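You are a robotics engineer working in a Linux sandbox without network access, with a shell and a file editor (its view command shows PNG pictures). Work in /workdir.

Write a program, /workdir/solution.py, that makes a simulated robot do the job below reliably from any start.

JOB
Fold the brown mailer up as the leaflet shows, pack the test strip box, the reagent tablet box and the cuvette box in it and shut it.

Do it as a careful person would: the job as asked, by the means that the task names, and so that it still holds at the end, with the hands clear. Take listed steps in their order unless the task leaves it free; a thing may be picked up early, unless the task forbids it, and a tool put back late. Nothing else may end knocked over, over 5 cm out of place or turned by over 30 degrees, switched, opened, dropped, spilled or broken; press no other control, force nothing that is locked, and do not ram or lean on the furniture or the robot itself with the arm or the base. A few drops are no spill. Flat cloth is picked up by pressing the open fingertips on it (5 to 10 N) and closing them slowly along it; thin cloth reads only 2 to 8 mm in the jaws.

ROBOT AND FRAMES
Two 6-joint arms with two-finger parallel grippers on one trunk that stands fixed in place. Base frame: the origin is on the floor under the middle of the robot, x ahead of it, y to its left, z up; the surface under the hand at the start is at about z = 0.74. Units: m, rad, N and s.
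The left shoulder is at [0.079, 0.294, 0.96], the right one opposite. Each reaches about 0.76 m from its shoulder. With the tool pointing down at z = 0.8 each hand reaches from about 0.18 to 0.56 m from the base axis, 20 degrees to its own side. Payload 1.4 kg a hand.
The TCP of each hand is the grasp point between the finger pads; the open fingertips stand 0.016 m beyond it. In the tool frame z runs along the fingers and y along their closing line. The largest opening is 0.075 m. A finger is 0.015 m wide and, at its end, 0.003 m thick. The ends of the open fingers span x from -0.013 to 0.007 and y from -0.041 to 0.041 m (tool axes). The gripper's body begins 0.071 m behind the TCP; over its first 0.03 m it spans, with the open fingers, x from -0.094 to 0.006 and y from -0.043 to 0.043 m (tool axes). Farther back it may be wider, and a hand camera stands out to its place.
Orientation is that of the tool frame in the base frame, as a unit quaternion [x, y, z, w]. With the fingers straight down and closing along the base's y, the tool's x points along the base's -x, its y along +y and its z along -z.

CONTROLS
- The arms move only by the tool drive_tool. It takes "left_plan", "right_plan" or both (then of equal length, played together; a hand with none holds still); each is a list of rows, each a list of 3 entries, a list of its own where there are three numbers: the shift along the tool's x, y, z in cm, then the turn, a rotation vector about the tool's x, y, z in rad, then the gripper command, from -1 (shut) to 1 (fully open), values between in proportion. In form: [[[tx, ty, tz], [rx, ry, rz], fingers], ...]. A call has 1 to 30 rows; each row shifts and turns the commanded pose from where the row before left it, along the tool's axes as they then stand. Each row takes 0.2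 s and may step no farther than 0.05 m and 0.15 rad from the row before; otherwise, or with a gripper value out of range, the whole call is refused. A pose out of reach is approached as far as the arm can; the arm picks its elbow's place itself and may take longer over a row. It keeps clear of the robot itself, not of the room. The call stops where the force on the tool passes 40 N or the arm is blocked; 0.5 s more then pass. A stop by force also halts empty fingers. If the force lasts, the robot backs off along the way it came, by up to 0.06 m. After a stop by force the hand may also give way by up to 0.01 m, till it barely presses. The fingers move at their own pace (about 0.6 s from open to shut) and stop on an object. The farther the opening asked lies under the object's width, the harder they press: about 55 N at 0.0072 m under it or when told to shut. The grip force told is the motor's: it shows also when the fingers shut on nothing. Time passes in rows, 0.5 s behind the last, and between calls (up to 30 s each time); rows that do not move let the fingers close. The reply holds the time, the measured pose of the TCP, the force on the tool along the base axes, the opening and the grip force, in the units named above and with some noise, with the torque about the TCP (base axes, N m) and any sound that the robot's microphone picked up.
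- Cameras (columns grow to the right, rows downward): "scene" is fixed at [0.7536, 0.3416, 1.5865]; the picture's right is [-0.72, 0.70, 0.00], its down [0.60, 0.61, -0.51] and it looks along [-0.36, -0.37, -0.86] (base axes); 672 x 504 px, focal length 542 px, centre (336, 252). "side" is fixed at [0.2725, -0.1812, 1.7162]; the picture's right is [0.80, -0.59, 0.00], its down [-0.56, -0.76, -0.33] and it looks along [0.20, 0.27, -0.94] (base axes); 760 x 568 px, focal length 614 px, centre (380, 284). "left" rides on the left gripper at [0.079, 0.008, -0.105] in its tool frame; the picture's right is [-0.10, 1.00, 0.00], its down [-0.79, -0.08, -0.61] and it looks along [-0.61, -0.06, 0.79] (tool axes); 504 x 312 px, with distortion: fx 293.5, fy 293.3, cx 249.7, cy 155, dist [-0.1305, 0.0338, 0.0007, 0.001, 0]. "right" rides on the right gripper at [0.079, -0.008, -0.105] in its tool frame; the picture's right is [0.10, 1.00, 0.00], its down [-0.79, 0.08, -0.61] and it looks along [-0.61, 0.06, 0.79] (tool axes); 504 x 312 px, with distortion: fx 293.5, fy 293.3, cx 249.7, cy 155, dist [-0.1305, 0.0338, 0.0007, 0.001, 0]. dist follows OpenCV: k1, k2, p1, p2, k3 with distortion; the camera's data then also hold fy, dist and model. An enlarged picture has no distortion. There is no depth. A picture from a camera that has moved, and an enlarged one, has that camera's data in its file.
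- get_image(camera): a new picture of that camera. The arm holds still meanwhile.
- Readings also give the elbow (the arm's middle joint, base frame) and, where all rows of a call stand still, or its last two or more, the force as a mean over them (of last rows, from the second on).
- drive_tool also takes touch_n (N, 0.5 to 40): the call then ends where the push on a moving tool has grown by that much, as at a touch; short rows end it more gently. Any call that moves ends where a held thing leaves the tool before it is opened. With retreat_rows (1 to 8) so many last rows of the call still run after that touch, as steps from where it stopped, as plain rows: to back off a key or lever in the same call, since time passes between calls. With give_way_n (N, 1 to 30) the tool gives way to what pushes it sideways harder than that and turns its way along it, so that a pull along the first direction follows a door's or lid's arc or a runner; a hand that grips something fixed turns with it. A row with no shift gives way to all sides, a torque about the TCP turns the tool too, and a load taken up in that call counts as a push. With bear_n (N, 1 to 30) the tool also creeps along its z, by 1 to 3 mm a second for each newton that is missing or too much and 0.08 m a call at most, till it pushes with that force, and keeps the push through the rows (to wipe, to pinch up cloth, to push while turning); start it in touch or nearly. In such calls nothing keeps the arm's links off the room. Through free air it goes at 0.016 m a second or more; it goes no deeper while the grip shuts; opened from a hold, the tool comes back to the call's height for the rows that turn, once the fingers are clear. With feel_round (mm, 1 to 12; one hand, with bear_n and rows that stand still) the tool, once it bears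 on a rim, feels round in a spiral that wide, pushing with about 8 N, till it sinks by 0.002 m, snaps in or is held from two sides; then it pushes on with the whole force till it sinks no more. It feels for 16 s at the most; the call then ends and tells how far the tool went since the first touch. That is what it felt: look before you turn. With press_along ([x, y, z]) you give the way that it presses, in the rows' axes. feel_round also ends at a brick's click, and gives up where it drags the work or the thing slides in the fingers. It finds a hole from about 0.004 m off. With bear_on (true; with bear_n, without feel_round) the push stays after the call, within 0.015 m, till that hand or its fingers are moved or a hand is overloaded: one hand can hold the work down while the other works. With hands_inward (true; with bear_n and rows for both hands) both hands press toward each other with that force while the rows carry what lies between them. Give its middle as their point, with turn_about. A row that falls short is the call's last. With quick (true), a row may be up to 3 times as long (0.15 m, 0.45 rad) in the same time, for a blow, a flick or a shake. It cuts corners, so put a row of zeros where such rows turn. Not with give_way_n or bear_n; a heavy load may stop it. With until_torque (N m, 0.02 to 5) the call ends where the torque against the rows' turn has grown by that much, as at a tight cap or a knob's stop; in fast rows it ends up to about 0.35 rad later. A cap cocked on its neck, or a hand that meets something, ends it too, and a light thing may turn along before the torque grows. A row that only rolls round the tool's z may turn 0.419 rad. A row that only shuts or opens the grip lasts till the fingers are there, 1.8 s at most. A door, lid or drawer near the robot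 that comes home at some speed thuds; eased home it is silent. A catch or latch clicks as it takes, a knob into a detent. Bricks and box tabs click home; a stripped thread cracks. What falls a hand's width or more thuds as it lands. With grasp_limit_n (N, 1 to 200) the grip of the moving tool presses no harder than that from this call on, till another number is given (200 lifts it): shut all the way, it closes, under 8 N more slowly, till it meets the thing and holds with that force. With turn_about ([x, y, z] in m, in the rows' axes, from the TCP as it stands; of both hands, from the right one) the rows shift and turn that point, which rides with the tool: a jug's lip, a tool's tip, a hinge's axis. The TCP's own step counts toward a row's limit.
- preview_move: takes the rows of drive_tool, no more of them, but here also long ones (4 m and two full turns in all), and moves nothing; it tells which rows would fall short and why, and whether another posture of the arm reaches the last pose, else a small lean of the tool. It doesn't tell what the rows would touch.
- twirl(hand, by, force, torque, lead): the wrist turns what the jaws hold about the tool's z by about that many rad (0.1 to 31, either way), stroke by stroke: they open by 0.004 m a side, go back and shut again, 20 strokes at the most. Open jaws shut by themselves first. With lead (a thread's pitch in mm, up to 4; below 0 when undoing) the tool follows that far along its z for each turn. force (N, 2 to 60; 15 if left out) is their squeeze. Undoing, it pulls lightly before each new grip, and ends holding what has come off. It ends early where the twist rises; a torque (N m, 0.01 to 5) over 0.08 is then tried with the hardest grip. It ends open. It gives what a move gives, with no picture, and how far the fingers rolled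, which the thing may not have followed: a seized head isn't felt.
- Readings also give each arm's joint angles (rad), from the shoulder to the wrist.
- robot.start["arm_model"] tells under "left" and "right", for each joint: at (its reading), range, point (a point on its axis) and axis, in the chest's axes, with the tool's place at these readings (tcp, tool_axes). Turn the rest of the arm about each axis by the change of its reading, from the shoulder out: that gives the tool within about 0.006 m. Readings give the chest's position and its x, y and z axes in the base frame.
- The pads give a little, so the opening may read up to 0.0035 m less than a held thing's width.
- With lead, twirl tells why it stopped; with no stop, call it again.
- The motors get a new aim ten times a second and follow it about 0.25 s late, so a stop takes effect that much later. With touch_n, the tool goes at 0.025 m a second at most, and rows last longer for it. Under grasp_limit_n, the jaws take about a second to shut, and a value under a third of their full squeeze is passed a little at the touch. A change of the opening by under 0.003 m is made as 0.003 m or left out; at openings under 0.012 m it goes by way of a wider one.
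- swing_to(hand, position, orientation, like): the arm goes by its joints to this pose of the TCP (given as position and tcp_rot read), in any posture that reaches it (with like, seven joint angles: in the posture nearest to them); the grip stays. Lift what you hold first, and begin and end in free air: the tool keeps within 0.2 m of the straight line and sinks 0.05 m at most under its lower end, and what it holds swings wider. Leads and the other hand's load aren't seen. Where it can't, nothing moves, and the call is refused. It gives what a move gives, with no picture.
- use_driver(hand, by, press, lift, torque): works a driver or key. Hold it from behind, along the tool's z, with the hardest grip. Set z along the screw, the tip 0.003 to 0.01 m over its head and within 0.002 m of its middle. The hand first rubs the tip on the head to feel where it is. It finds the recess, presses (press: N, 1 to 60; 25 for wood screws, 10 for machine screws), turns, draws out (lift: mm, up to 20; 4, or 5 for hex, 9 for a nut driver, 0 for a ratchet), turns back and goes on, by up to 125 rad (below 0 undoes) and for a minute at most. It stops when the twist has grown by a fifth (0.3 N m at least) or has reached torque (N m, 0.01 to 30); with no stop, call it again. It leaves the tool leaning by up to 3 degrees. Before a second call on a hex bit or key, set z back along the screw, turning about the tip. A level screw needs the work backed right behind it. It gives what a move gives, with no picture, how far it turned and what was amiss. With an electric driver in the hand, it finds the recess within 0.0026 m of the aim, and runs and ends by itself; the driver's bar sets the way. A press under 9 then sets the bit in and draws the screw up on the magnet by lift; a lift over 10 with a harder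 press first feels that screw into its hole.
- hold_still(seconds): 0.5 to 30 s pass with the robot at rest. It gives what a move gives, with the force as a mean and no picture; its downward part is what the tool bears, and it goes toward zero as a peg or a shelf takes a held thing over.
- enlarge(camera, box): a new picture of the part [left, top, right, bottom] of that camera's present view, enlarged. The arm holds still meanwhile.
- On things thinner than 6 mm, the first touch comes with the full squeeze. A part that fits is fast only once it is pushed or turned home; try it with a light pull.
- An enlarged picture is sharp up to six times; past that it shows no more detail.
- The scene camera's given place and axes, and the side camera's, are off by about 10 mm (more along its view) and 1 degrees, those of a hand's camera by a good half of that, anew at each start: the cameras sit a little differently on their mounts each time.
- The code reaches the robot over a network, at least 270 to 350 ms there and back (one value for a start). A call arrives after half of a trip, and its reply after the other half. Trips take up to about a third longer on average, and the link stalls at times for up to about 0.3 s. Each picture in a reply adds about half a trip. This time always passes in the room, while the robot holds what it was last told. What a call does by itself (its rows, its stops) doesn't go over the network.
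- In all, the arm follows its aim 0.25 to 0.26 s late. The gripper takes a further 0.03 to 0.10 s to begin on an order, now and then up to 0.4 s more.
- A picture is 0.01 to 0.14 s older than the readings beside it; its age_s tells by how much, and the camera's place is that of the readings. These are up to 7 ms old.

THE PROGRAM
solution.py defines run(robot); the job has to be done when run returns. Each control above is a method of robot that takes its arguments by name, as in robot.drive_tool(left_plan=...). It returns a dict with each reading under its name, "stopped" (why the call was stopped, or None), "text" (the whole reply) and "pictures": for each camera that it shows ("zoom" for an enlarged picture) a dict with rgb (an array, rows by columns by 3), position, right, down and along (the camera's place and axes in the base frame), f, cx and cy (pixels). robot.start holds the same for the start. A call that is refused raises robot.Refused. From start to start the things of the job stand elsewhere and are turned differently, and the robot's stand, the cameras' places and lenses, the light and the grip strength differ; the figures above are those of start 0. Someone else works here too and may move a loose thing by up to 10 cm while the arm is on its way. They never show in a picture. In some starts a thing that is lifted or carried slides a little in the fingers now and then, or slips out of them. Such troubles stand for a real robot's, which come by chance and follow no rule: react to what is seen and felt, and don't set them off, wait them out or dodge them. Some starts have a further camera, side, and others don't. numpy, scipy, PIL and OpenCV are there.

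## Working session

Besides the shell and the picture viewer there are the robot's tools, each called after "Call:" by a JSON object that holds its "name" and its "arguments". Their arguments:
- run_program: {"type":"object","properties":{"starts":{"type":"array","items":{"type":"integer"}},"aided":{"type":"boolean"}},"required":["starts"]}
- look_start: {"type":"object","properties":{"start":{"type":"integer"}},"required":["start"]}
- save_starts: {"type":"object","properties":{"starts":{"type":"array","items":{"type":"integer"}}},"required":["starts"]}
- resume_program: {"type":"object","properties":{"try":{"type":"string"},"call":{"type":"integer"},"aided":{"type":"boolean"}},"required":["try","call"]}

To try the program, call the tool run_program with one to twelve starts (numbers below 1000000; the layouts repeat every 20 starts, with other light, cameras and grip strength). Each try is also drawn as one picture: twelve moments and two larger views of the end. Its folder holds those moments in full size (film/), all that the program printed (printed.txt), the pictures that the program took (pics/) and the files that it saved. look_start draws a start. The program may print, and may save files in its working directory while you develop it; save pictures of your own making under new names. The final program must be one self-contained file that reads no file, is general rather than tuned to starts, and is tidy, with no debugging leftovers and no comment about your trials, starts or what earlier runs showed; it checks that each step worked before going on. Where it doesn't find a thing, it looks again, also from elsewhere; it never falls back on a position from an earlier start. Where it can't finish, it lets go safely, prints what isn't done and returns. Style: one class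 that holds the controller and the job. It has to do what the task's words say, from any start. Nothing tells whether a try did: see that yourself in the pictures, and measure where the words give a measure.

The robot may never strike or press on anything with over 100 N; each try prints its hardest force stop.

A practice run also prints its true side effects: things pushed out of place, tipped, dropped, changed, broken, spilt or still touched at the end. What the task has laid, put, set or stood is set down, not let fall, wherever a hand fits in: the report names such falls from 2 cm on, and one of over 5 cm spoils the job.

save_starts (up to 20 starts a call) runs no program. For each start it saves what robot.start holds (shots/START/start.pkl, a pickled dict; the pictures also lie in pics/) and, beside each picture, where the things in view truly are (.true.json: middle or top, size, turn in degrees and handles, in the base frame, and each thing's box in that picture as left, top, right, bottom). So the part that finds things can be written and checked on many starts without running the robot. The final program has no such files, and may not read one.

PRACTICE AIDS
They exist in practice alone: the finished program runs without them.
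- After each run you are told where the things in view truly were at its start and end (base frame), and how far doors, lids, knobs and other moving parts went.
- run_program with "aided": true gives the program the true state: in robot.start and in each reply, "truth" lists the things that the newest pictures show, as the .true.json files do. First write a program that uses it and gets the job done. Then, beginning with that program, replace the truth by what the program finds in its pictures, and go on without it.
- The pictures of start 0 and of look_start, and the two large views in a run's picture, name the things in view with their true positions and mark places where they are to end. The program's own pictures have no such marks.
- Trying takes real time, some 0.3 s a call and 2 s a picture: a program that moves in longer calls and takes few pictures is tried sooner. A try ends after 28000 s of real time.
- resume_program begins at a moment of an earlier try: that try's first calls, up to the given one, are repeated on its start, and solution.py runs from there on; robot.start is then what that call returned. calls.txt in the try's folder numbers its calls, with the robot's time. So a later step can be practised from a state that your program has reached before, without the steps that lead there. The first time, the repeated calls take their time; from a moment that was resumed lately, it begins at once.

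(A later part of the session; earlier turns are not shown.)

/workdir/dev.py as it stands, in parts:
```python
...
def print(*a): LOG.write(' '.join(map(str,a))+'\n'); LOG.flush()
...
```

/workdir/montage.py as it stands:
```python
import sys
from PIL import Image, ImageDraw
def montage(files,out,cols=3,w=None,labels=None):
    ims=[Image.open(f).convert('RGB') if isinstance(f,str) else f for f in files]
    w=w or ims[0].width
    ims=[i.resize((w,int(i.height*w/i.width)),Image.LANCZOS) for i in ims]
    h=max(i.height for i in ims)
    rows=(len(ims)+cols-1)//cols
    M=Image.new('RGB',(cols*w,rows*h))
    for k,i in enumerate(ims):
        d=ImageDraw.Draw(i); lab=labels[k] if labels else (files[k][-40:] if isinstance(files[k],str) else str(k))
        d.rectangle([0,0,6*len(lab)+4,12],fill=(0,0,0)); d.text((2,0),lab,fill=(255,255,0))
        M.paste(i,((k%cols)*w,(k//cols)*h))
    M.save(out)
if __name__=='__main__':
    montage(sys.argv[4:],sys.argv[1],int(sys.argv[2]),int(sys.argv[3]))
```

```bash
cd /workdir; ls runs/033_start16 runs/037_start16 runs/055_start16; cat geo.py
```

```text
runs/033_start16:
back2.pkl
back3.pkl
calls.txt
film
film.png
log.txt
pics
printed.txt
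solution.py

runs/037_start16:
calls.txt
film
film.png
front1s.pkl
front2.pkl
log.txt
pics
printed.txt
solution.py

runs/055_start16:
V.pkl
calls.txt
film
film.png
in.pkl
log.txt
pics
printed.txt
solution.py
wingR.pkl
wings.pkl
"offline geometry: IK, hand clouds, panels. M frame mm."
import numpy as np, pickle, cv2
from scipy.spatial.transform import Rotation as Rot
from scipy.spatial import cKDTree, ConvexHull
from PIL import Image
np.set_printoptions(precision=1,suppress=True,linewidth=200)
DOWN=np.diag([-1.,1,-1])
def rz(a): return Rot.from_euler('z',a,degrees=True).as_matrix()
def ry(a): return Rot.from_euler('y',a,degrees=True).as_matrix()
def rx(a): return Rot.from_euler('x',a,degrees=True).as_matrix()
def ori(head,lu=0,lv=0): return ry(lu)@rx(-lv)@rz(head)@DOWN
def cs(a): return np.cos(np.radians(a)),np.sin(np.radians(a))
AM=pickle.load(open('/workdir/shots/0/start.pkl','rb'))['arm_model']; CH=np.array([0,0,.96])
JI=[0,1,3,4,5,6]
def fk(h,q):
    m=AM[h]; R=np.eye(3); t=np.zeros(3); pts=[]; axs=[]
    for k,j in enumerate(JI):
        p=np.array(m['point'][j]); a=np.array(m['axis'][j]); a/=np.linalg.norm(a)
        pts.append(R@p+t+CH); axs.append(R@a)
        Q=Rot.from_rotvec(a*(q[k]-m['at'][j])).as_matrix(); t=t+R@(p-Q@p); R=R@Q
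    return R@m['tcp']+t+CH,R@np.array(m['tool_axes']).T,np.array(pts),np.array(axs)
def ik(h,p,R,q=None):
    m=AM[h]; q=np.array([m['at'][j] for j in JI]) if q is None else q.copy()
    for i in range(60):
        P,Q,pts,axs=fk(h,q); e=np.r_[p-P,.2*Rot.from_matrix(R@Q.T).as_rotvec()]
        if np.linalg.norm(e)<1e-5: break
        J=np.r_[np.cross(axs,P-pts).T,.2*axs.T]; d=np.linalg.solve(J.T@J+1e-5*np.eye(6),J.T@e); q+=d*min(1,.4/np.abs(d).max())
    rg=np.array([m['range'][j] for j in JI]); mar=np.minimum(q-rg[:,0],rg[:,1]-q); mar[2]=min(mar[2],2.72-q[2] if False else mar[2])
    return q,np.linalg.norm(e),np.degrees(mar),pts
def hull(P,d=3.):
    P=np.array(P,float); out=[]
    for s in ConvexHull(P).simplices:
        a,b,c=P[s]; n=int(max(np.linalg.norm(b-a),np.linalg.norm(c-a),np.linalg.norm(c-b))/d)+1
        i,j=np.meshgrid(range(n+1),range(n+1)); m=i+j<=n
        out.append(a+np.outer(i[m]/n,b-a)+np.outer(j[m]/n,c-a))
    o=np.concatenate(out); _,k=np.unique(np.round(o/(d*.7)),axis=0,return_index=True); return np.r_[o[k],P]
def box(x,y,z,d=5.): return hull([(a,b,c) for a in x for b in y for c in z],d)
SL=[(16,-6,3),(-9,-31,5.5),(-27,-53,12),(-42,-94,19),(-55,-94,22)]
FING=np.concatenate([hull([(x,y,z) for z,x0,t in SL[i:i+2] for x in (6,x0) for y in (0,t)],2.5) for i in range(4)]+[box((-94,6),(0,22),(-55,-71))])
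def cyl(c,r,z): return hull([(c+r*np.cos(a),r*np.sin(a),k) for a in np.arange(0,6.28,.5) for k in z],6.)
BODY=np.concatenate([box((-94,6),(-43,43),(-71,-88)),box((-94,-70),(-14,14),(-88,-108)),cyl(-44,29,(-88,-150)),box((-15,80),(-8,8),(-112,-126)),box((68,100),(-20,20),(-100,-133))])
def ball(c,r,n=300):
    v=np.random.RandomState(0).randn(n,3); return c+r*v/np.linalg.norm(v,axis=1)[:,None]
def hand(tip,R,w):
    "cloud in M frame; tip = middle between the fingertips"
    L=np.r_[FING+[0,w/2,0],FING*[1,-1,1]-[0,w/2,0],BODY]
    return (L-[0,0,16])@R.T+tip
def tube(a,b,r):
    d=(b-a)/np.linalg.norm(b-a); e=np.cross(d,[.3,.5,.8]); e/=np.linalg.norm(e); f=np.cross(d,e); t=np.arange(0,6.28,.26)[:,None]; ring=np.cos(t)*e+np.sin(t)*f
    return np.concatenate([a+(b-a)*k+r*ring for k in np.linspace(0,1,int(np.linalg.norm(b-a)/8)+2)]+[p+q*r*ring for p in (a,b) for q in (.3,.65)])
def armcloud(h,tip,R,xc,yc=0,th=0):
    M=rz(th); o=np.array([xc,yc,.74]); q,e,mar,pts=ik(h,o+M@(np.array(tip)-16*R[:,2])/1000,M@R); ax=fk(h,q)[3]@M
    P=(pts-o)@M*1000; j=np.array(tip)+R@[-44,0,-183]; a5=ax[4]*np.sign(ax[4]@(P[4]-j))
    c=[ball(j,36),tube(j+35*a5,j+97*a5,31),tube(P[3]-30*ax[3],P[3]+30*ax[3],30),ball(P[3],38)]
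    c+=[ball(P[3]+(P[2]-P[3])*t,36,150) for t in (.15,.3,.45,.6,.8,1)]
    return np.concatenate(c),q,e,mar
# panels: name:(parent, pivot, axis, outline)
def mir(P): return [(u,-v) for u,v in P]
def sym(P): return P+mir(P)[::-1]
PAN={'base':(None,None,None,sym([(-54,98),(54,98)])),
'F':('base',(-54,0),(0,1),sym([(-54,95),(-114.5,95)])),'B':('base',(54,0),(0,-1),sym([(54,95),(115,95)])),
'lid':('B',(115,0),(0,-1),sym([(115,87),(220,87)])),'flap':('lid',(220,0),(0,-1),sym([(220,82),(252,82),(263,79),(271,71),(274,60)]))}
for s,k in (('l',1),('r',-1)):
    f=(lambda P:P) if k>0 else mir
    PAN[s+'fe']=('F',(0,95*k),(k,0),f([(-57,95),(-57,140),(-61,144),(-98,144),(-113,120),(-113,95)]))
    PAN[s+'be']=('B',(0,95*k),(k,0),f([(57,95),(57,140),(61,144),(98,144),(113,120),(113,95)]))
    PAN[s+'o']=('base',(0,98.3*k),(k,0),f([(-55,98.3),(-55,159.4),(55,159.4),(55,98.3)]))
    PAN[s+'t']=(s+'o',(0,159.4*k),(k,0),f([(-51.5,159.4),(-51.5,166),(51.5,166),(51.5,159.4)]))
    PAN[s+'i']=(s+'t',(0,166*k),(k,0),f([(-51.5,166),(-48,224.5),(48,224.5),(51.5,166)]))
    PAN[s+'w']=('lid',(0,87*k),(k,0),f([(117,87),(120,102),(128,114),(142,127),(162,138.5),(195,138.5),(212,87)]))
def frames(A):
    F={}
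    def g(n):
        if n not in F:
            par,pv,ax,_=PAN[n]
            if par is None: F[n]=(np.eye(3),np.zeros(3))
            else:
                R,t=g(par); Q=Rot.from_rotvec(np.radians(A.get(n,0))*np.array([*ax,0.])).as_matrix(); p=np.array([*pv,1.5])
                F[n]=(R@Q,t+R@(p-Q@p))
        return F[n]
    for n in PAN: g(n)
    return F
PC={n:hull([(u,v,z) for u,v in PAN[n][3] for z in (0,3)],3.) for n in PAN}
PE={n:ConvexHull([(u,v,z) for u,v in PAN[n][3] for z in (0,3)]).equations for n in PAN}
def check(tag,A,xc=.36,left=None,right=None,lim=12,draw=None):
    F=frames(A); o=f'{tag:10s}'; cl={}
    for h,t in (('left',left),('right',right)):
        if t is None: continue
        H=hand(np.array(t[0],float),t[1],t[2]); a,q,e,mar=armcloud(h,t[0],t[1],xc); C=np.r_[H,a]; cl[h]=C
        o+=f' | {h[0]}'+(' UNREACH %.0f'%(e*1000) if e>1e-3 else '')+''.join(f' J{i+1}m={m:.0f}' for i,m in enumerate(mar) if m<12)+(f' elbow{np.degrees(q[2]):.0f}' if q[2]<.6 else '')
        near=np.linalg.norm(C-t[0],axis=1)>t[2]/2+25
        if C[near,2].min()<lim: o+=f' table={C[near,2].min():.0f}'
        b=C[(C[:,2]>60)&(C[:,2]<170)]
        if len(b) and b[:,0].min()+xc*1000<165: o+=f' benchx={b[:,0].min()+xc*1000:.0f}'
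        for n in PAN:
            R,tt=F[n]; L=(C-tt)@R; d=(L@PE[n][:,:3].T+PE[n][:,3]).max(1); k=d.argmin()
            if d[k]<lim:
                dd=cKDTree(PC[n]).query(L[d<lim])[0].min() if d[k]>1 else d[k]
                if dd<lim: o+=f' {n}={dd:.0f}'+('' if k<2*len(FING) else 'B' if k<len(H) else 'A')
    if len(cl)==2: o+=f' | hh={cKDTree(cl["left"]).query(cl["right"],distance_upper_bound=60)[0].min():.0f}'
    print(o)
    if draw is not None:
        pts=[(PC[n]@F[n][0].T+F[n][1],np.array([200,160,100])*(.7+.3*(i%3)/2)) for i,n in enumerate(PAN)]+[(c,np.array([90,90,230]) if h=='left' else np.array([90,200,90])) for h,c in cl.items()]
        P=np.concatenate([p for p,_ in pts]); K=np.concatenate([np.tile(c,(len(p),1)) for p,c in pts]); ims=[]
        for V,cy in ((np.array([[0,-1,0],[0,0,-1],[1,0,0]]),280),(np.array([[1,0,0],[0,0,-1],[0,1,0]]),280),(np.array([[0,-1,0],[-1,0,0],[0,0,-1]]),170)):
            Q=P@V.T; i=np.argsort(-Q[:,2]); im=np.full((300,440,3),255,np.uint8); sh=np.clip(1-Q[i,2]/500,.5,1.2)[:,None]
            for dx in (0,1,2):
                for dy in (0,1,2):
                    x=(Q[i,0]+220+dx).astype(int); y=(Q[i,1]+cy+dy).astype(int); m=(x>=0)&(x<440)&(y>=0)&(y<300); im[y[m],x[m]]=np.clip(K[i][m]*sh[m],0,255)
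            ims.append(im)
        draw.append(Image.fromarray(np.concatenate(ims,1)))
def fin(p,R,w,d):
    "mid tip pose such that the finger lying toward direction d has its pad tip at p"
    y=R[:,1]*np.sign(R[:,1]@np.array(d,float)); return (np.array(p,float)-y*w/2,R,w)
PT={n:cKDTree(PC[n]) for n in PAN}
def clear(A,xc,h,t,touch=(),other=None,near=None):
    "least clearance (mm) and its name; panels in touch ignore the finger ends"
    F=frames(A); H=hand(np.array(t[0],float),t[1],t[2]); a,q,e,mar=armcloud(h,t[0],t[1],xc); C=np.r_[H[::2],a]
    if e>1e-3: return [(-50,'reach')]
    out=[(mar.min()*1.5,'J%d'%(mar.argmin()+1)),((q[2]-.35)*80,'elbow')]
    far=np.linalg.norm(C-t[0],axis=1)>(near or t[2]/2+30)
    out.append((C[far,2].min(),'table'))
    b=C[(C[:,2]>60)&(C[:,2]<170)]
    if len(b): out.append((b[:,0].min()+xc*1000-155,'bench'))
    for n in PAN:
        R,tt=F[n]; L=((C[far] if n in touch else C)-tt)@R; d=(L@PE[n][:,:3].T+PE[n][:,3]).max(1)
        if d.min()<40: out.append((min(40,PT[n].query(L[d<40])[0].min()) if d.min()>1 else -1-(d<1).sum()**.5,n))
    if other is not None: out.append((min(60,other.query(C,distance_upper_bound=60)[0].min()),'hh'))
    return sorted(out)
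def cloud(h,t,xc): return cKDTree(np.r_[hand(np.array(t[0],float),t[1],t[2]),armcloud(h,t[0],t[1],xc)[0]])
def best(f,x0,sig,n=150,seed=0):
    rs=np.random.RandomState(seed); x=np.array(x0,float); sc=lambda r:min(r[0][0],35)+.1*min(r[min(1,len(r)-1)][0],35); r=f(*x)
    for i in range(n):
        y=x+rs.randn(len(x))*sig*(1-.8*i/n); s=f(*y)
        if sc(s)>sc(r): x,r=y,s
    return x.round(),' '.join(f'{n}={d:.0f}' for d,n in r[:4])
```

```bash
cd /workdir; for r in 028 029 030 033 035 036 037 038; do echo "=== $r"; awk '/^def run\(robot\)/{p=1} p' runs/${r}_start16/solution.py; done
```

```text
=== 028
def run(robot):
    c=Dev(robot,'026_start16/f135.pkl')
    v=-40
    RR=attitude(90,-10,-10)
    for top,T in ((136,[2]),(136,[3]),(136,[6]),(136,[12]),(136,[30]),(136,[30,30])):
        a=66
        c.move(None,[pad(arc(b,48,v),RR,6,U)[:2]+(0,) for b in np.linspace(a,top,5)],tag='top%d'%top,step=15)
        for t in T: c.robot.hold_still(seconds=t)
        c.move(None,[pad(arc(b,48,v),RR,6,U)[:2]+(0,) for b in np.linspace(top,50,5)],tag='rest %s'%T,step=15)
=== 029
def run(robot):
    c=Dev(robot,'019_start16/cal.pkl')
    for goal in ([340,-30,-20],[345,0,0],[345,0,0]):
        c.drag(np.array(goal,float)); c.look('left'); c.log('drag'); c.sync(); print(goal,c.place)
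    c.save('dragged')
    h='left'; edge=np.array([112.5,103]); kw=dict(panel='back',outward=U,heading=-90)
    s=c.lever_stations(edge=edge+[2,0],width=63,angles=[0],press=0,grip=63,**kw)[0]
    c.move([(s[0]+[0,0,40],)+s[1:],(s[0]+[0,0,6],)+s[1:]],([0,-150,100],attitude(0),0),tag='above')
    c.look(h)
    c.move([(s[0]+[0,0,1.5],)+s[1:]]+c.lever_stations(edge=edge+[2,0],width=63,angles=[0],press=32,grip=63,share=.2,**kw),step=5,tag='press')
    c.move(c.lever_stations(edge=edge,width=57,angles=[0]*4,press=32,share=.1,**kw),grasp_limit_n=18,tag='squeeze'); print(c.reading[h+'_grasp_force'])
    for a in (5,10,15,20,28,36):
        c.move(c.lever_stations(edge=edge,width=56,angles=[a],press=32 if a<20 else 24,**kw),spin=5,tag=str(a)); print(c.reading[h+'_grasp_force'])
        if c.gap(h)<45: return
    c.robot.hold_still(seconds=4); c.look(h)
    c.move(c.lever_stations(edge=edge,width=56,angles=[20],press=15,**kw),spin=5)
    s=c.lever_stations(edge=edge+[2,0],width=62,angles=[20],press=0,grip=62,**kw)[0]
    c.move([s]*2+[(s[0]-40*s[1][:,2],)+s[1:]],grasp_limit_n=200,tag='off')
    c.save('back1')
=== 030
def run(robot):
    c=Dev(robot,'029_start16/dragged.pkl')
    h='left'; edge=np.array([112.5,103]); kw=dict(panel='back',outward=U,heading=-90)
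    for N,top in ((45,10),(35,10),(26,36)):
        c.sync(); c.folds={}
        s=c.lever_stations(edge=edge+[2,0],width=63,angles=[0],press=0,grip=63,**kw)[0]
        c.move([(s[0]+[0,0,20],)+s[1:]]*2+[(s[0]+[0,0,6],)+s[1:]],([0,-150,100],attitude(0),0),grasp_limit_n=200)
        c.move([(s[0]+[0,0,1.5],)+s[1:]]+c.lever_stations(edge=edge+[2,0],width=63,angles=[0],press=32,grip=63,share=.2,**kw),step=5,tag='press')
        c.move(c.lever_stations(edge=edge,width=57,angles=[0]*6,press=32,share=.1,**kw),grasp_limit_n=N,tag='squeeze %d'%N); print(c.reading[h+'_grasp_force'])
        for a in (5,10,15,20,28,36):
            if a>top or c.gap(h)<45: break
            c.move(c.lever_stations(edge=edge,width=56,angles=[a],press=32,**kw),spin=5,tag=str(a)); print(c.reading[h+'_grasp_force'],np.array(c.reading[h+'_wrist_torque'])*1000)
        if top<20 or c.gap(h)<45: c.move(c.lever_stations(edge=edge,width=56,angles=[0],press=0,**kw)+[(s[0]+[0,0,3],)+s[1:]]*3,spin=5)
    if c.gap(h)<45: return
    c.robot.hold_still(seconds=4); c.look(h)
    c.move(c.lever_stations(edge=edge,width=56,angles=[20],press=15,**kw),spin=5)
    s=c.lever_stations(edge=edge+[2,0],width=62,angles=[20],press=0,grip=62,**kw)[0]
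    c.move([s]*2+[(s[0]-40*s[1][:,2],)+s[1:]],grasp_limit_n=200,tag='off')
    c.save('back1')
=== 033
def run(robot):
    c=Dev(robot,'030_start16/back1.pkl'); c.sync()
    HR=attitude(90,-20,-30); HP=(-5,-30)
    def fork(a,over=16,r=131,w=30,f=0,out=0):
        R=about(-V,15+.25*a)@attitude(0,0,60); rot=about(-V,a)
        C=np.array([54,138.5+out,1.5])+rot@[r,0,-1.5]
        y=R[:,1]*np.sign(R[2,1])
        return (C+over*R[:,2]-6*R[:,0]+y*w/2,R,w,f*(rot@[0,-.4,1]))
    c.move(([140,170,90],attitude(-45,0,30),30),holdway(HP,HR)[0])
    c.move(fork(11,out=35),holdway(HP,HR),tag='hold')
    c.sync()
    c.move([fork(11)],step=15,tag='under')
    c.move([fork(b,f=2.2) for b in range(20,111,10)],step=20,tag='up')
    c.robot.hold_still(seconds=4); c.zoom('side',(50,0,80),400)
    c.move([fork(b) for b in (95,80,65,55)]+[fork(55,out=60)],step=20,tag='off')
    c.move(([120,200,230],attitude(-45,0,20),0),unhold(HP,HR),tag='unhold')
    c.save('back2'); c.sync()
    HR=attitude(0,0,-30); HP=(0,-150); R=attitude(-90,-10,0)
    def stick(a,r,f=0,v=-20):
        rot=about(-V,a); return (np.array([54,v,1.5])+rot@[r,0,-5],R,0,f*rot[:,2])
    a0=c.folds['back']; top=stick(a0,220)[0]
    c.move((top+[15,30,40],R,0),([0,-170,80],HR,0),tag='over')
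    c.move([(top+[18,0,30],R,0),(top+[18,0,-25],R,0)],holdway(HP,HR),tag='hold')
    c.move([stick(a,r,1) for a,r in ((a0+3,205),(70,197),(85,195))],step=20,tag='85')
    for a,r in ((100,195),(110,195),(125,150),(138,115),(143,105),(147,100),(150,100)):
        c.move([stick(a,r,330/r)],step=15,tag=str(a))
    c.robot.hold_still(seconds=6); c.zoom('side',(0,0,50),400)
    c.move([stick(a,r) for a,r in ((138,115),(125,150),(110,195),(90,200),(80,205),(78,250))],step=25,tag='off')
    c.move(None,unhold(HP,HR),tag='unhold'); c.save('back3'); c.robot.hold_still(seconds=10); c.zoom('side',(0,0,50),400)
=== 035
def run(robot):
    c=Dev(robot,'033_start16/back2.pkl'); c.sync()
    c.move(([60,180,150],attitude(0,0,15),0),[unhold((-5,-30),attitude(90,-20,-30))[-1],([-10,-140,100],attitude(0,0,-15),0)])
    c.drag(np.array([364,0,1.])); c.log('drag'); c.sync(); print(c.place)
    HR=attitude(-90,10,35); HP=(30,48)
    c.move(([-70,120,80],attitude(-30),63),([-30,-150,90],attitude(45,0,-20),0))
    prise(c,'left','front',(-112.5,103),-U,-90,38)
    c.save('front1'); c.sync()
    def stick(a,lu,f=0,off=0):
        R=attitude(90,lu,-35); rot=about(V,a); r=np.interp(a,[80,100],[60,48])
        p=np.array([-54,-48,1.5])+rot@[-r,0,-1.5]+R[:,2]*np.interp(a,[16,40,80,100],[12,18,18,0])-(4+off)*U
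        return (p,R,0,f*(about(V,max(a,65))@Z))
    a0=c.folds['front']; s=stick(a0,-12,off=8)
    c.move(holdway(HP,HR)[0],(s[0]+30*Z,)+s[1:])
    c.move(holdway(HP,HR,22,side=(-3,0,0)),[s],tag='hold')
    for a,lu in ((a0+5,-12),(30,-12),(45,-10),(60,-10),(90,-10),(120,0),(140,0),(146,0),(150,0)):
        c.move(None,[stick(a,lu,7)],step=8,tag=str(a))
    c.robot.hold_still(seconds=6); c.zoom('side',(0,0,50),400)
    s=stick(75,-10,off=5)
    c.move(None,[stick(a,lu) for a,lu in ((130,0),(110,-5),(90,-10))]+[s,(s[0]-60*s[1][:,2],)+s[1:]],step=15,tag='off')
    c.move(unhold(HP,HR),tag='unhold'); c.save('front2')
=== 036
def run(robot):
    c=Dev(robot,'035_start16/front1.pkl'); c.sync()
    c.move(([-40,110,90],attitude(-90,0,25),0),([-30,-110,90],attitude(90,0,-25),0))
    shove(c,np.array([392,0,0.]))
    HR=attitude(-90,10,35); HP=(30,48)
    def stick(a,lu,f=0,off=0):
        R=attitude(90,lu,-35); rot=about(V,a); r=np.interp(a,[80,100],[60,48])
        p=np.array([-54,-48,1.5])+rot@[-r,0,-1.5]+R[:,2]*np.interp(a,[13,40,80,100],[10,18,18,0])-(4+off)*U
        return (p,R,0,f*(about(V,max(a,50))@Z))
    a0=c.folds['front']; s=stick(a0,-20,off=8)
    c.move(holdway(HP,HR)[0],(s[0]+50*Z,)+s[1:])
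    if not c.move(holdway(HP,HR,24,side=(-3,0,0)),[s],tag='hold'): return
    c.move(None,[stick(a0,-20,3)],step=8,tag='touch')
    for a,lu in ((a0+5,-20),(30,-20),(45,-15),(60,-10),(90,-10),(120,0),(140,0),(146,0),(150,0)):
        c.move(None,[stick(a,lu,7)],step=8,tag=str(a))
    c.robot.hold_still(seconds=6); c.zoom('side',(0,0,50),400)
    s=stick(75,-10,off=5)
    c.move(None,[stick(a,lu) for a,lu in ((130,0),(110,-5),(90,-10))]+[s,(s[0]-60*s[1][:,2],)+s[1:]],step=15,tag='off')
    c.move(unhold(HP,HR),tag='unhold'); c.save('front2')
=== 037
def run(robot):
    c=Dev(robot,'035_start16/front1.pkl'); c.sync()
    c.move(([-40,110,90],attitude(-90,0,25),0),([-30,-110,90],attitude(90,0,-25),0))
    shove(c,np.array([396,0,0.])); c.save('front1s')
    HR=attitude(-90,8,30); HP=(30,0)
    def stick(a,f=0,off=0):
        R=attitude(np.interp(a,[90,140],[90,125]),-18,-25); rot=about(V,a); r=np.interp(a,[90,115],[60,50])
        p=np.array([-54,2,1.5])+rot@[-r,0,-1.5]+R[:,2]*np.interp(a,[90,115],[10,0])-(4+off)*U
        return (p,R,0,f*(about(V,max(a,45))@Z))
    a0=c.folds['front']; s=stick(a0,off=8)
    c.move(holdway(HP,HR)[0],(s[0]+50*Z,)+s[1:])
    if not c.move(holdway(HP,HR,26,side=(-3,0,0)),[s],tag='hold'): return
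    c.move(None,[stick(a0,3)],step=8,tag='touch')
    for a in (a0+5,30,45,60,90,120,140,146,150,154):
        c.move(None,[stick(a,7.5)],step=8,tag=str(a))
    c.robot.hold_still(seconds=6); c.zoom('side',(0,0,50),400)
    s=stick(75,off=5)
    c.move(None,[stick(a) for a in (130,110,90)]+[s,(s[0]-60*s[1][:,2],)+s[1:]],step=15,tag='off')
    c.move(unhold(HP,HR),tag='unhold'); c.save('front2')
=== 038
def run(robot):
    c=Dev(robot,'037_start16/front2.pkl'); c.sync()
    stage2(c); c.save('walls'); c.sync()
    HR=attitude(90,-5,-25); HP=(-8,-30)
    c.move(([-10,220,150],attitude(30,0,20),0),[([-10,-150,130],attitude(45,0,-25),0),([-8,-80,110],HR,0)])
    c.move(None,holdway(HP,HR),tag='hold')
    ear(c,'left','back'); c.sync()
    c.move(([-70,190,90],attitude(70,0,28),0))
    ear(c,'left','front'); c.save('ears1')
```

View /workdir/v/top.png

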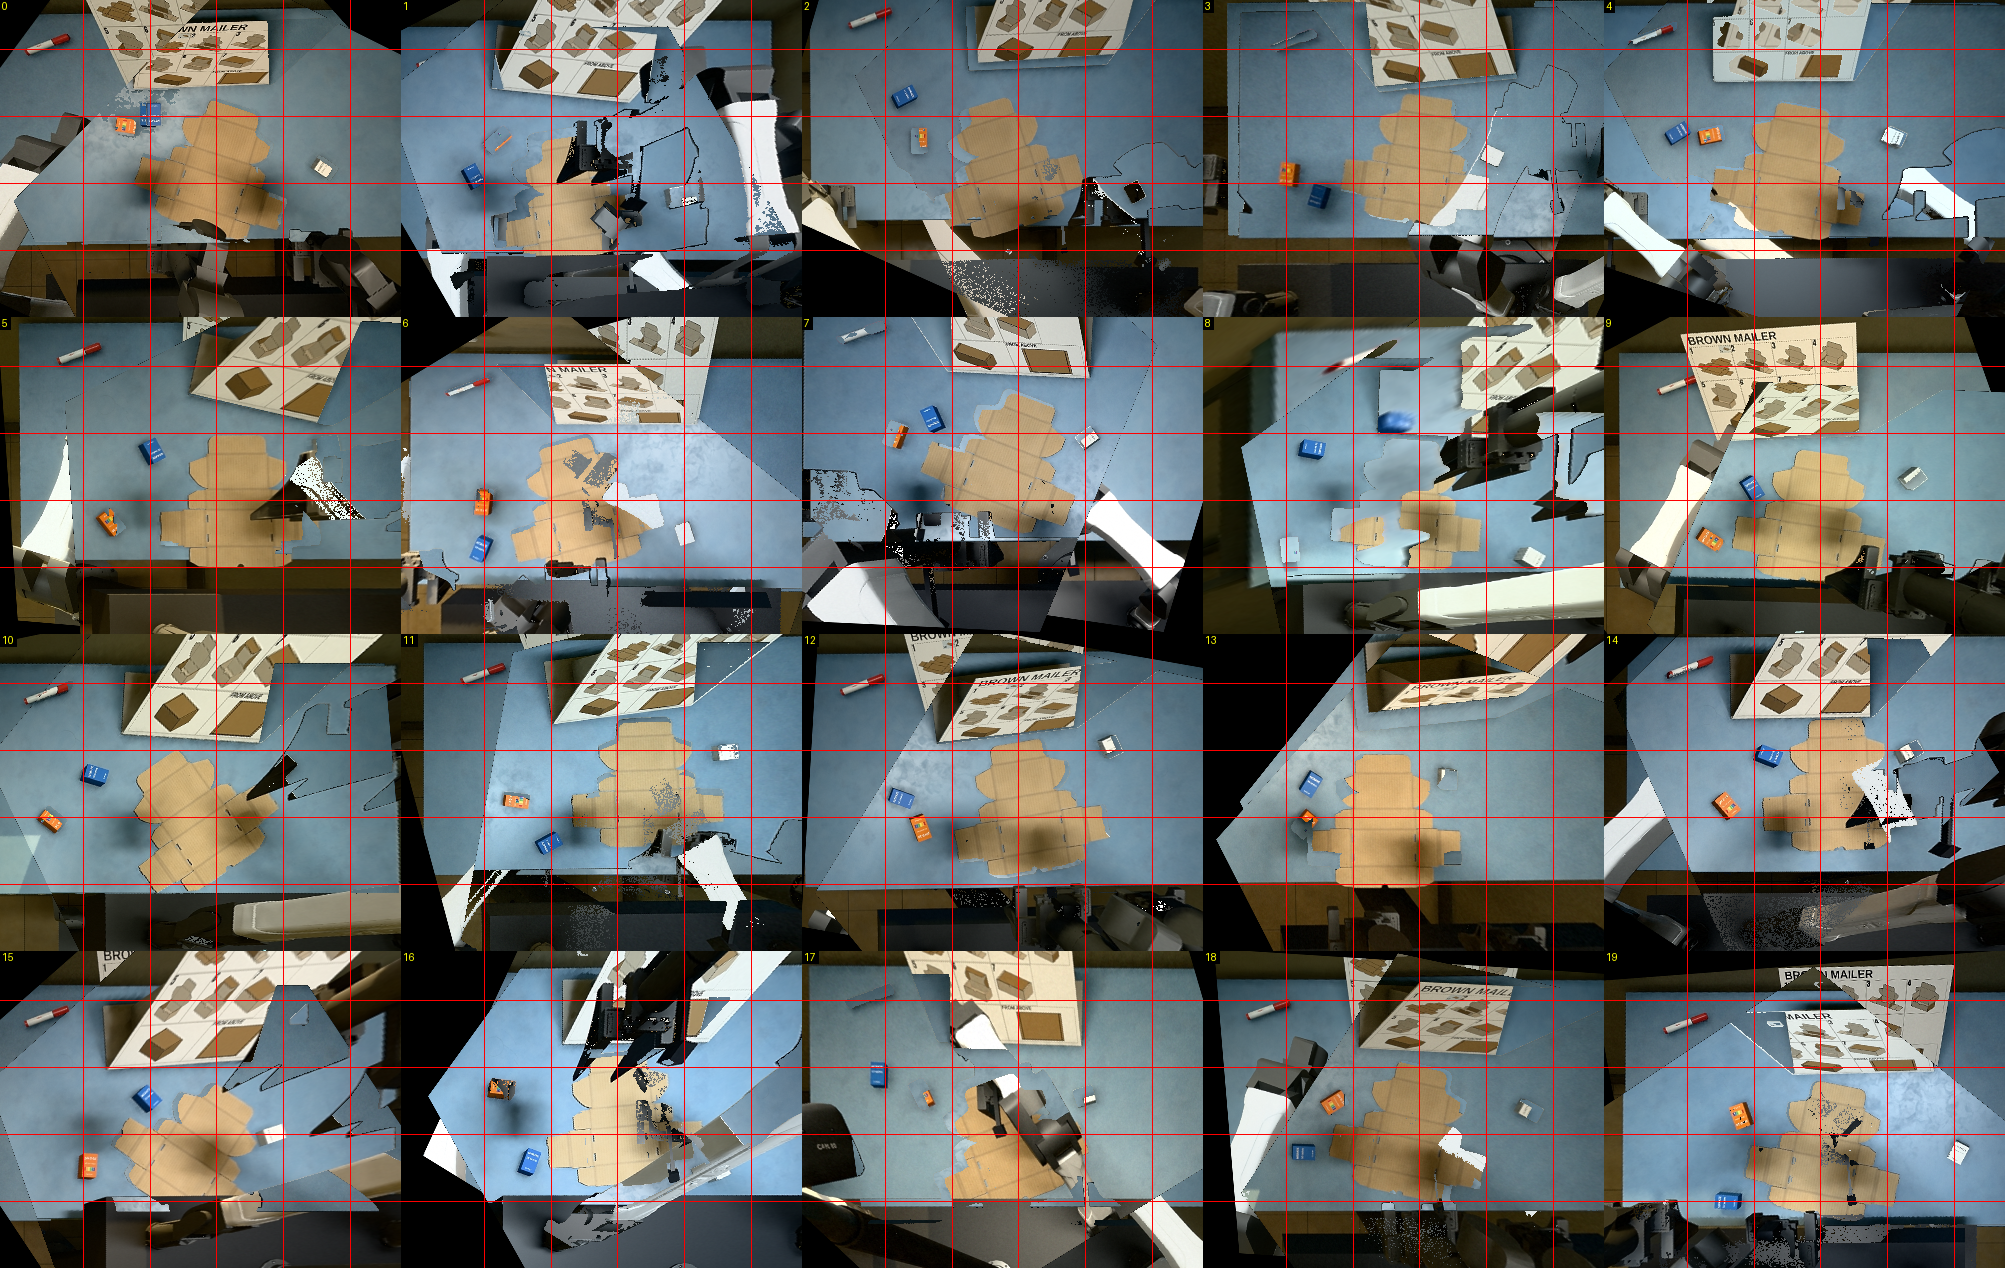

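```bash
cd /workdir; cat > t.py <<'E'
import pickle,json,glob,numpy as np
np.set_printoptions(precision=2,suppress=True,linewidth=200)
for n in range(20):
    s=pickle.load(open(f'shots/{n}/start.pkl','rb')); T={}
    for f in glob.glob(f'shots/{n}/**/*.true.json',recursive=True):
        d=json.load(open(f)); d=d if isinstance(d,list) else d.get('things',d)
        for t in d: T[t['name']]=t
    if n==0: print({k:v for k,v in T.items() if 'mailer:' not in k and 'wall' not in k and 'ear' not in k and 'wing' not in k}); print(s.keys())
    o=f'{n:2d}'
    for k in ('brown mailer','test strip box','reagent tablet box','cuvette box'):
        t=T.get(k); o+=f" |{(np.array(t['centre'][:2])*1000).round().astype(int)} {t.get('yaw',0):.0f} {(np.array(t['size'])*1000).round().astype(int) if n<4 else ''}" if t else ' | -'
    for c in ('scene','side'):
        p=s['pictures'].get(c)
        if p: o+=f" {c[:2]}{np.array(p['position'])} f{p['f']:.0f}"
    print(o)
E
python3 t.py; cat runs/050_start16/printed.txt | head
```

```text
{'brown mailer': {'name': 'brown mailer', 'centre': [0.381, 0.035, 0.741], 'size': [0.196, 0.108, 0.003], 'yaw': -109.0, 'tilt': 0, 'foot_top_z': [0.74, 0.743], 'box': [13, 44, 188, 148]}, 'test strip box': {'name': 'test strip box', 'centre': [0.588, 0.28, 0.748], 'size': [0.042, 0.07, 0.017], 'yaw': 170.0, 'tilt': 0, 'foot_top_z': [0.74, 0.757], 'box': [291, 183, 330, 212]}, 'brown mailer inside': {'name': 'brown mailer inside', 'top': [0.385, 0.033, 0.743], 'size': [0.152, 0.081], 'yaw': -109.0}, 'reagent tablet box': {'name': 'reagent tablet box', 'centre': [0.62, 0.202, 0.749], 'size': [0.04, 0.066, 0.018], 'yaw': 89.0, 'tilt': 0, 'foot_top_z': [0.74, 0.758], 'box': [252, 200, 283, 239]}, 'cuvette box': {'name': 'cuvette box', 'centre': [0.45, -0.307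, 0.748], 'size': [0.044, 0.056, 0.017], 'yaw': -36.0, 'tilt': 0, 'foot_top_z': [0.74, 0.757]}}
dict_keys(['stopped', 'text', 'time', 'left_position', 'left_tcp_rot', 'left_wrist_force', 'left_wrist_torque', 'left_finger_gap', 'left_grasp_force', 'left_joint angles', 'left_elbow', 'right_position', 'right_tcp_rot', 'right_wrist_force', 'right_wrist_torque', 'right_finger_gap', 'right_grasp_force', 'right_joint angles', 'right_elbow', 'chest position', 'chest axes', 'pictures', 'arm_model'])
 0 |[381  35] -109 [196 108   3] |[588 280] 170 [42 70 17] |[620 202] 89 [40 66 18] |[ 450 -307] -36 [44 56 17] sc[0.75 0.34 1.59] f542 si[ 0.27 -0.18  1.72] f614
 1 |[279 124] -82 [196 108   3] |[519 338] 40 [42 70 17] |[411 412] 118 [40 66 18] |[ 346 -202] -82 [44 56 17] sc[0.07 0.92 1.72] f692 si[ 0.47 -0.    2.08] f780
 2 |[390   5] -73 [196 108   3] |[538 283] 91 [42 70 17] |[669 327] -153 [40 66 18] |[ 362 -331] -63 [44 56 17] sc[0.18 0.59 1.68] f692 si[0.14 0.14 2.19] f780
 3 |[392  32] -99 [196 108   3] |[428 415] 83 [42 70 17] |[361 322] 73 [40 66 18] |[ 469 -207] 155 [44 56 17] sc[ 0.24 -0.56  1.62] f532 si[0.2  0.08 1.79] f601
 4 |[357  98] -100  |[533 332] -168  |[539 430] -149  |[ 530 -212] 156  sc[0.19 0.62 1.62] f566 si[0.04 0.26 2.08] f780
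 5 |[328 -34] -90  |[346 345] 127  |[554 220] 117  |[ 563 -280] -83  sc[0.3  0.82 1.38] f624 si[0.14 0.03 1.78] f655
 6 |[312  96] -75  |[389 403] 85  |[250 408] -113  |[ 303 -199] 109  sc[ 0.72 -0.23  1.61] f477 si[ 0.12 -0.02  1.74] f552
 7 |[445  55] -111  |[586 351] 70  |[633 242] 114  |[ 578 -210] -144  sc[ 0.37 -0.4   1.57] f557 si[0.13 0.14 2.02] f780
 8 |[304  31] -95  |[247 391] -85  |[548 320] 169  |[ 213 -333] 149  sc[0.12 0.81 1.37] f600 si[-0.54  2.61  1.44] f780
 9 |[273  20] -97  |[279 321] -31  |[435 203] -56  |[ 478 -273] -140  sc[0.53 0.66 1.46] f613 si[ 0.05 -0.09  2.09] f780
10 |[353  18] -55  |[402 495] 142  |[535 368] -17  |[ 565 -220] -134  sc[0.07 0.88 1.36] f606 si[0.06 0.09 2.14] f780
11 |[418 -92] -89  |[448 309] -9  |[318 213] 28  |[ 583 -319] -175  sc[0.51 0.65 1.46] f529 si[ 0.3  -0.09  1.75] f589
12 |[344 -37] -81  |[371 296] 109  |[458 351] -21  |[ 601 -268] 114  sc[0.68 0.55 1.59] f584 si[0.2  0.04 1.8 ] f647
13 |[336 113] -90  |[413 350] -130  |[529 331] -122  |[541 -74] 86  sc[0.85 0.54 1.53] f606 si[-0.02  0.85  1.12] f780
14 |[413 -45] -88  |[427 297] -49  |[573 173] 158  |[ 584 -242] 28  sc[0.11 0.91 1.64] f692 si[ 0.19 -0.18  1.68] f662
15 |[272  86] -124  |[288 380] -94  |[487 203] -46  |[ 376 -170] 18  sc[-0.03  1.07  1.48] f692 si[0.16 0.24 1.71] f510
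16 |[356   9] -85  |[516 378] 173  |[301 296] -110  |[ 278 -244] -64  sc[-0.03  0.72  1.39] f595 si[0.2  0.04 1.79] f704
17 |[303  -5] -70  |[501 252] -65  |[558 377] -92  |[ 498 -223] 17  sc[-0.17 -0.37  1.91] f692 si[0.43 0.18 1.78] f589
18 |[349  52] -103  |[512 268] -148  |[366 361] -2  |[ 485 -301] -29  sc[0.74 0.53 1.51] f588 si[0.14 0.02 1.74] f680
19 |[284  -7] -101  |[465 225] 109  |[216 263] -5  |[ 356 -413] -119  sc[ 0.67 -0.42  1.61] f544 si[ 0.04 -0.11  2.09] f780
```

```bash
cd /workdir; ls shots/3 shots/3/pics; python3 montage.py v/s.png 4 500 $(for n in 0 1 3 5 7 9 13 17; do echo shots/$n/pics/*left.png shots/$n/pics/*right.png; done)
```

```text
shots/3:
pics
start.pkl

shots/3/pics:
000_left.json
000_left.png
000_left.true.json
000_right.json
000_right.png
000_right.true.json
000_scene.json
000_scene.png
000_scene.true.json
000_side.json
000_side.png
000_side.true.json
```

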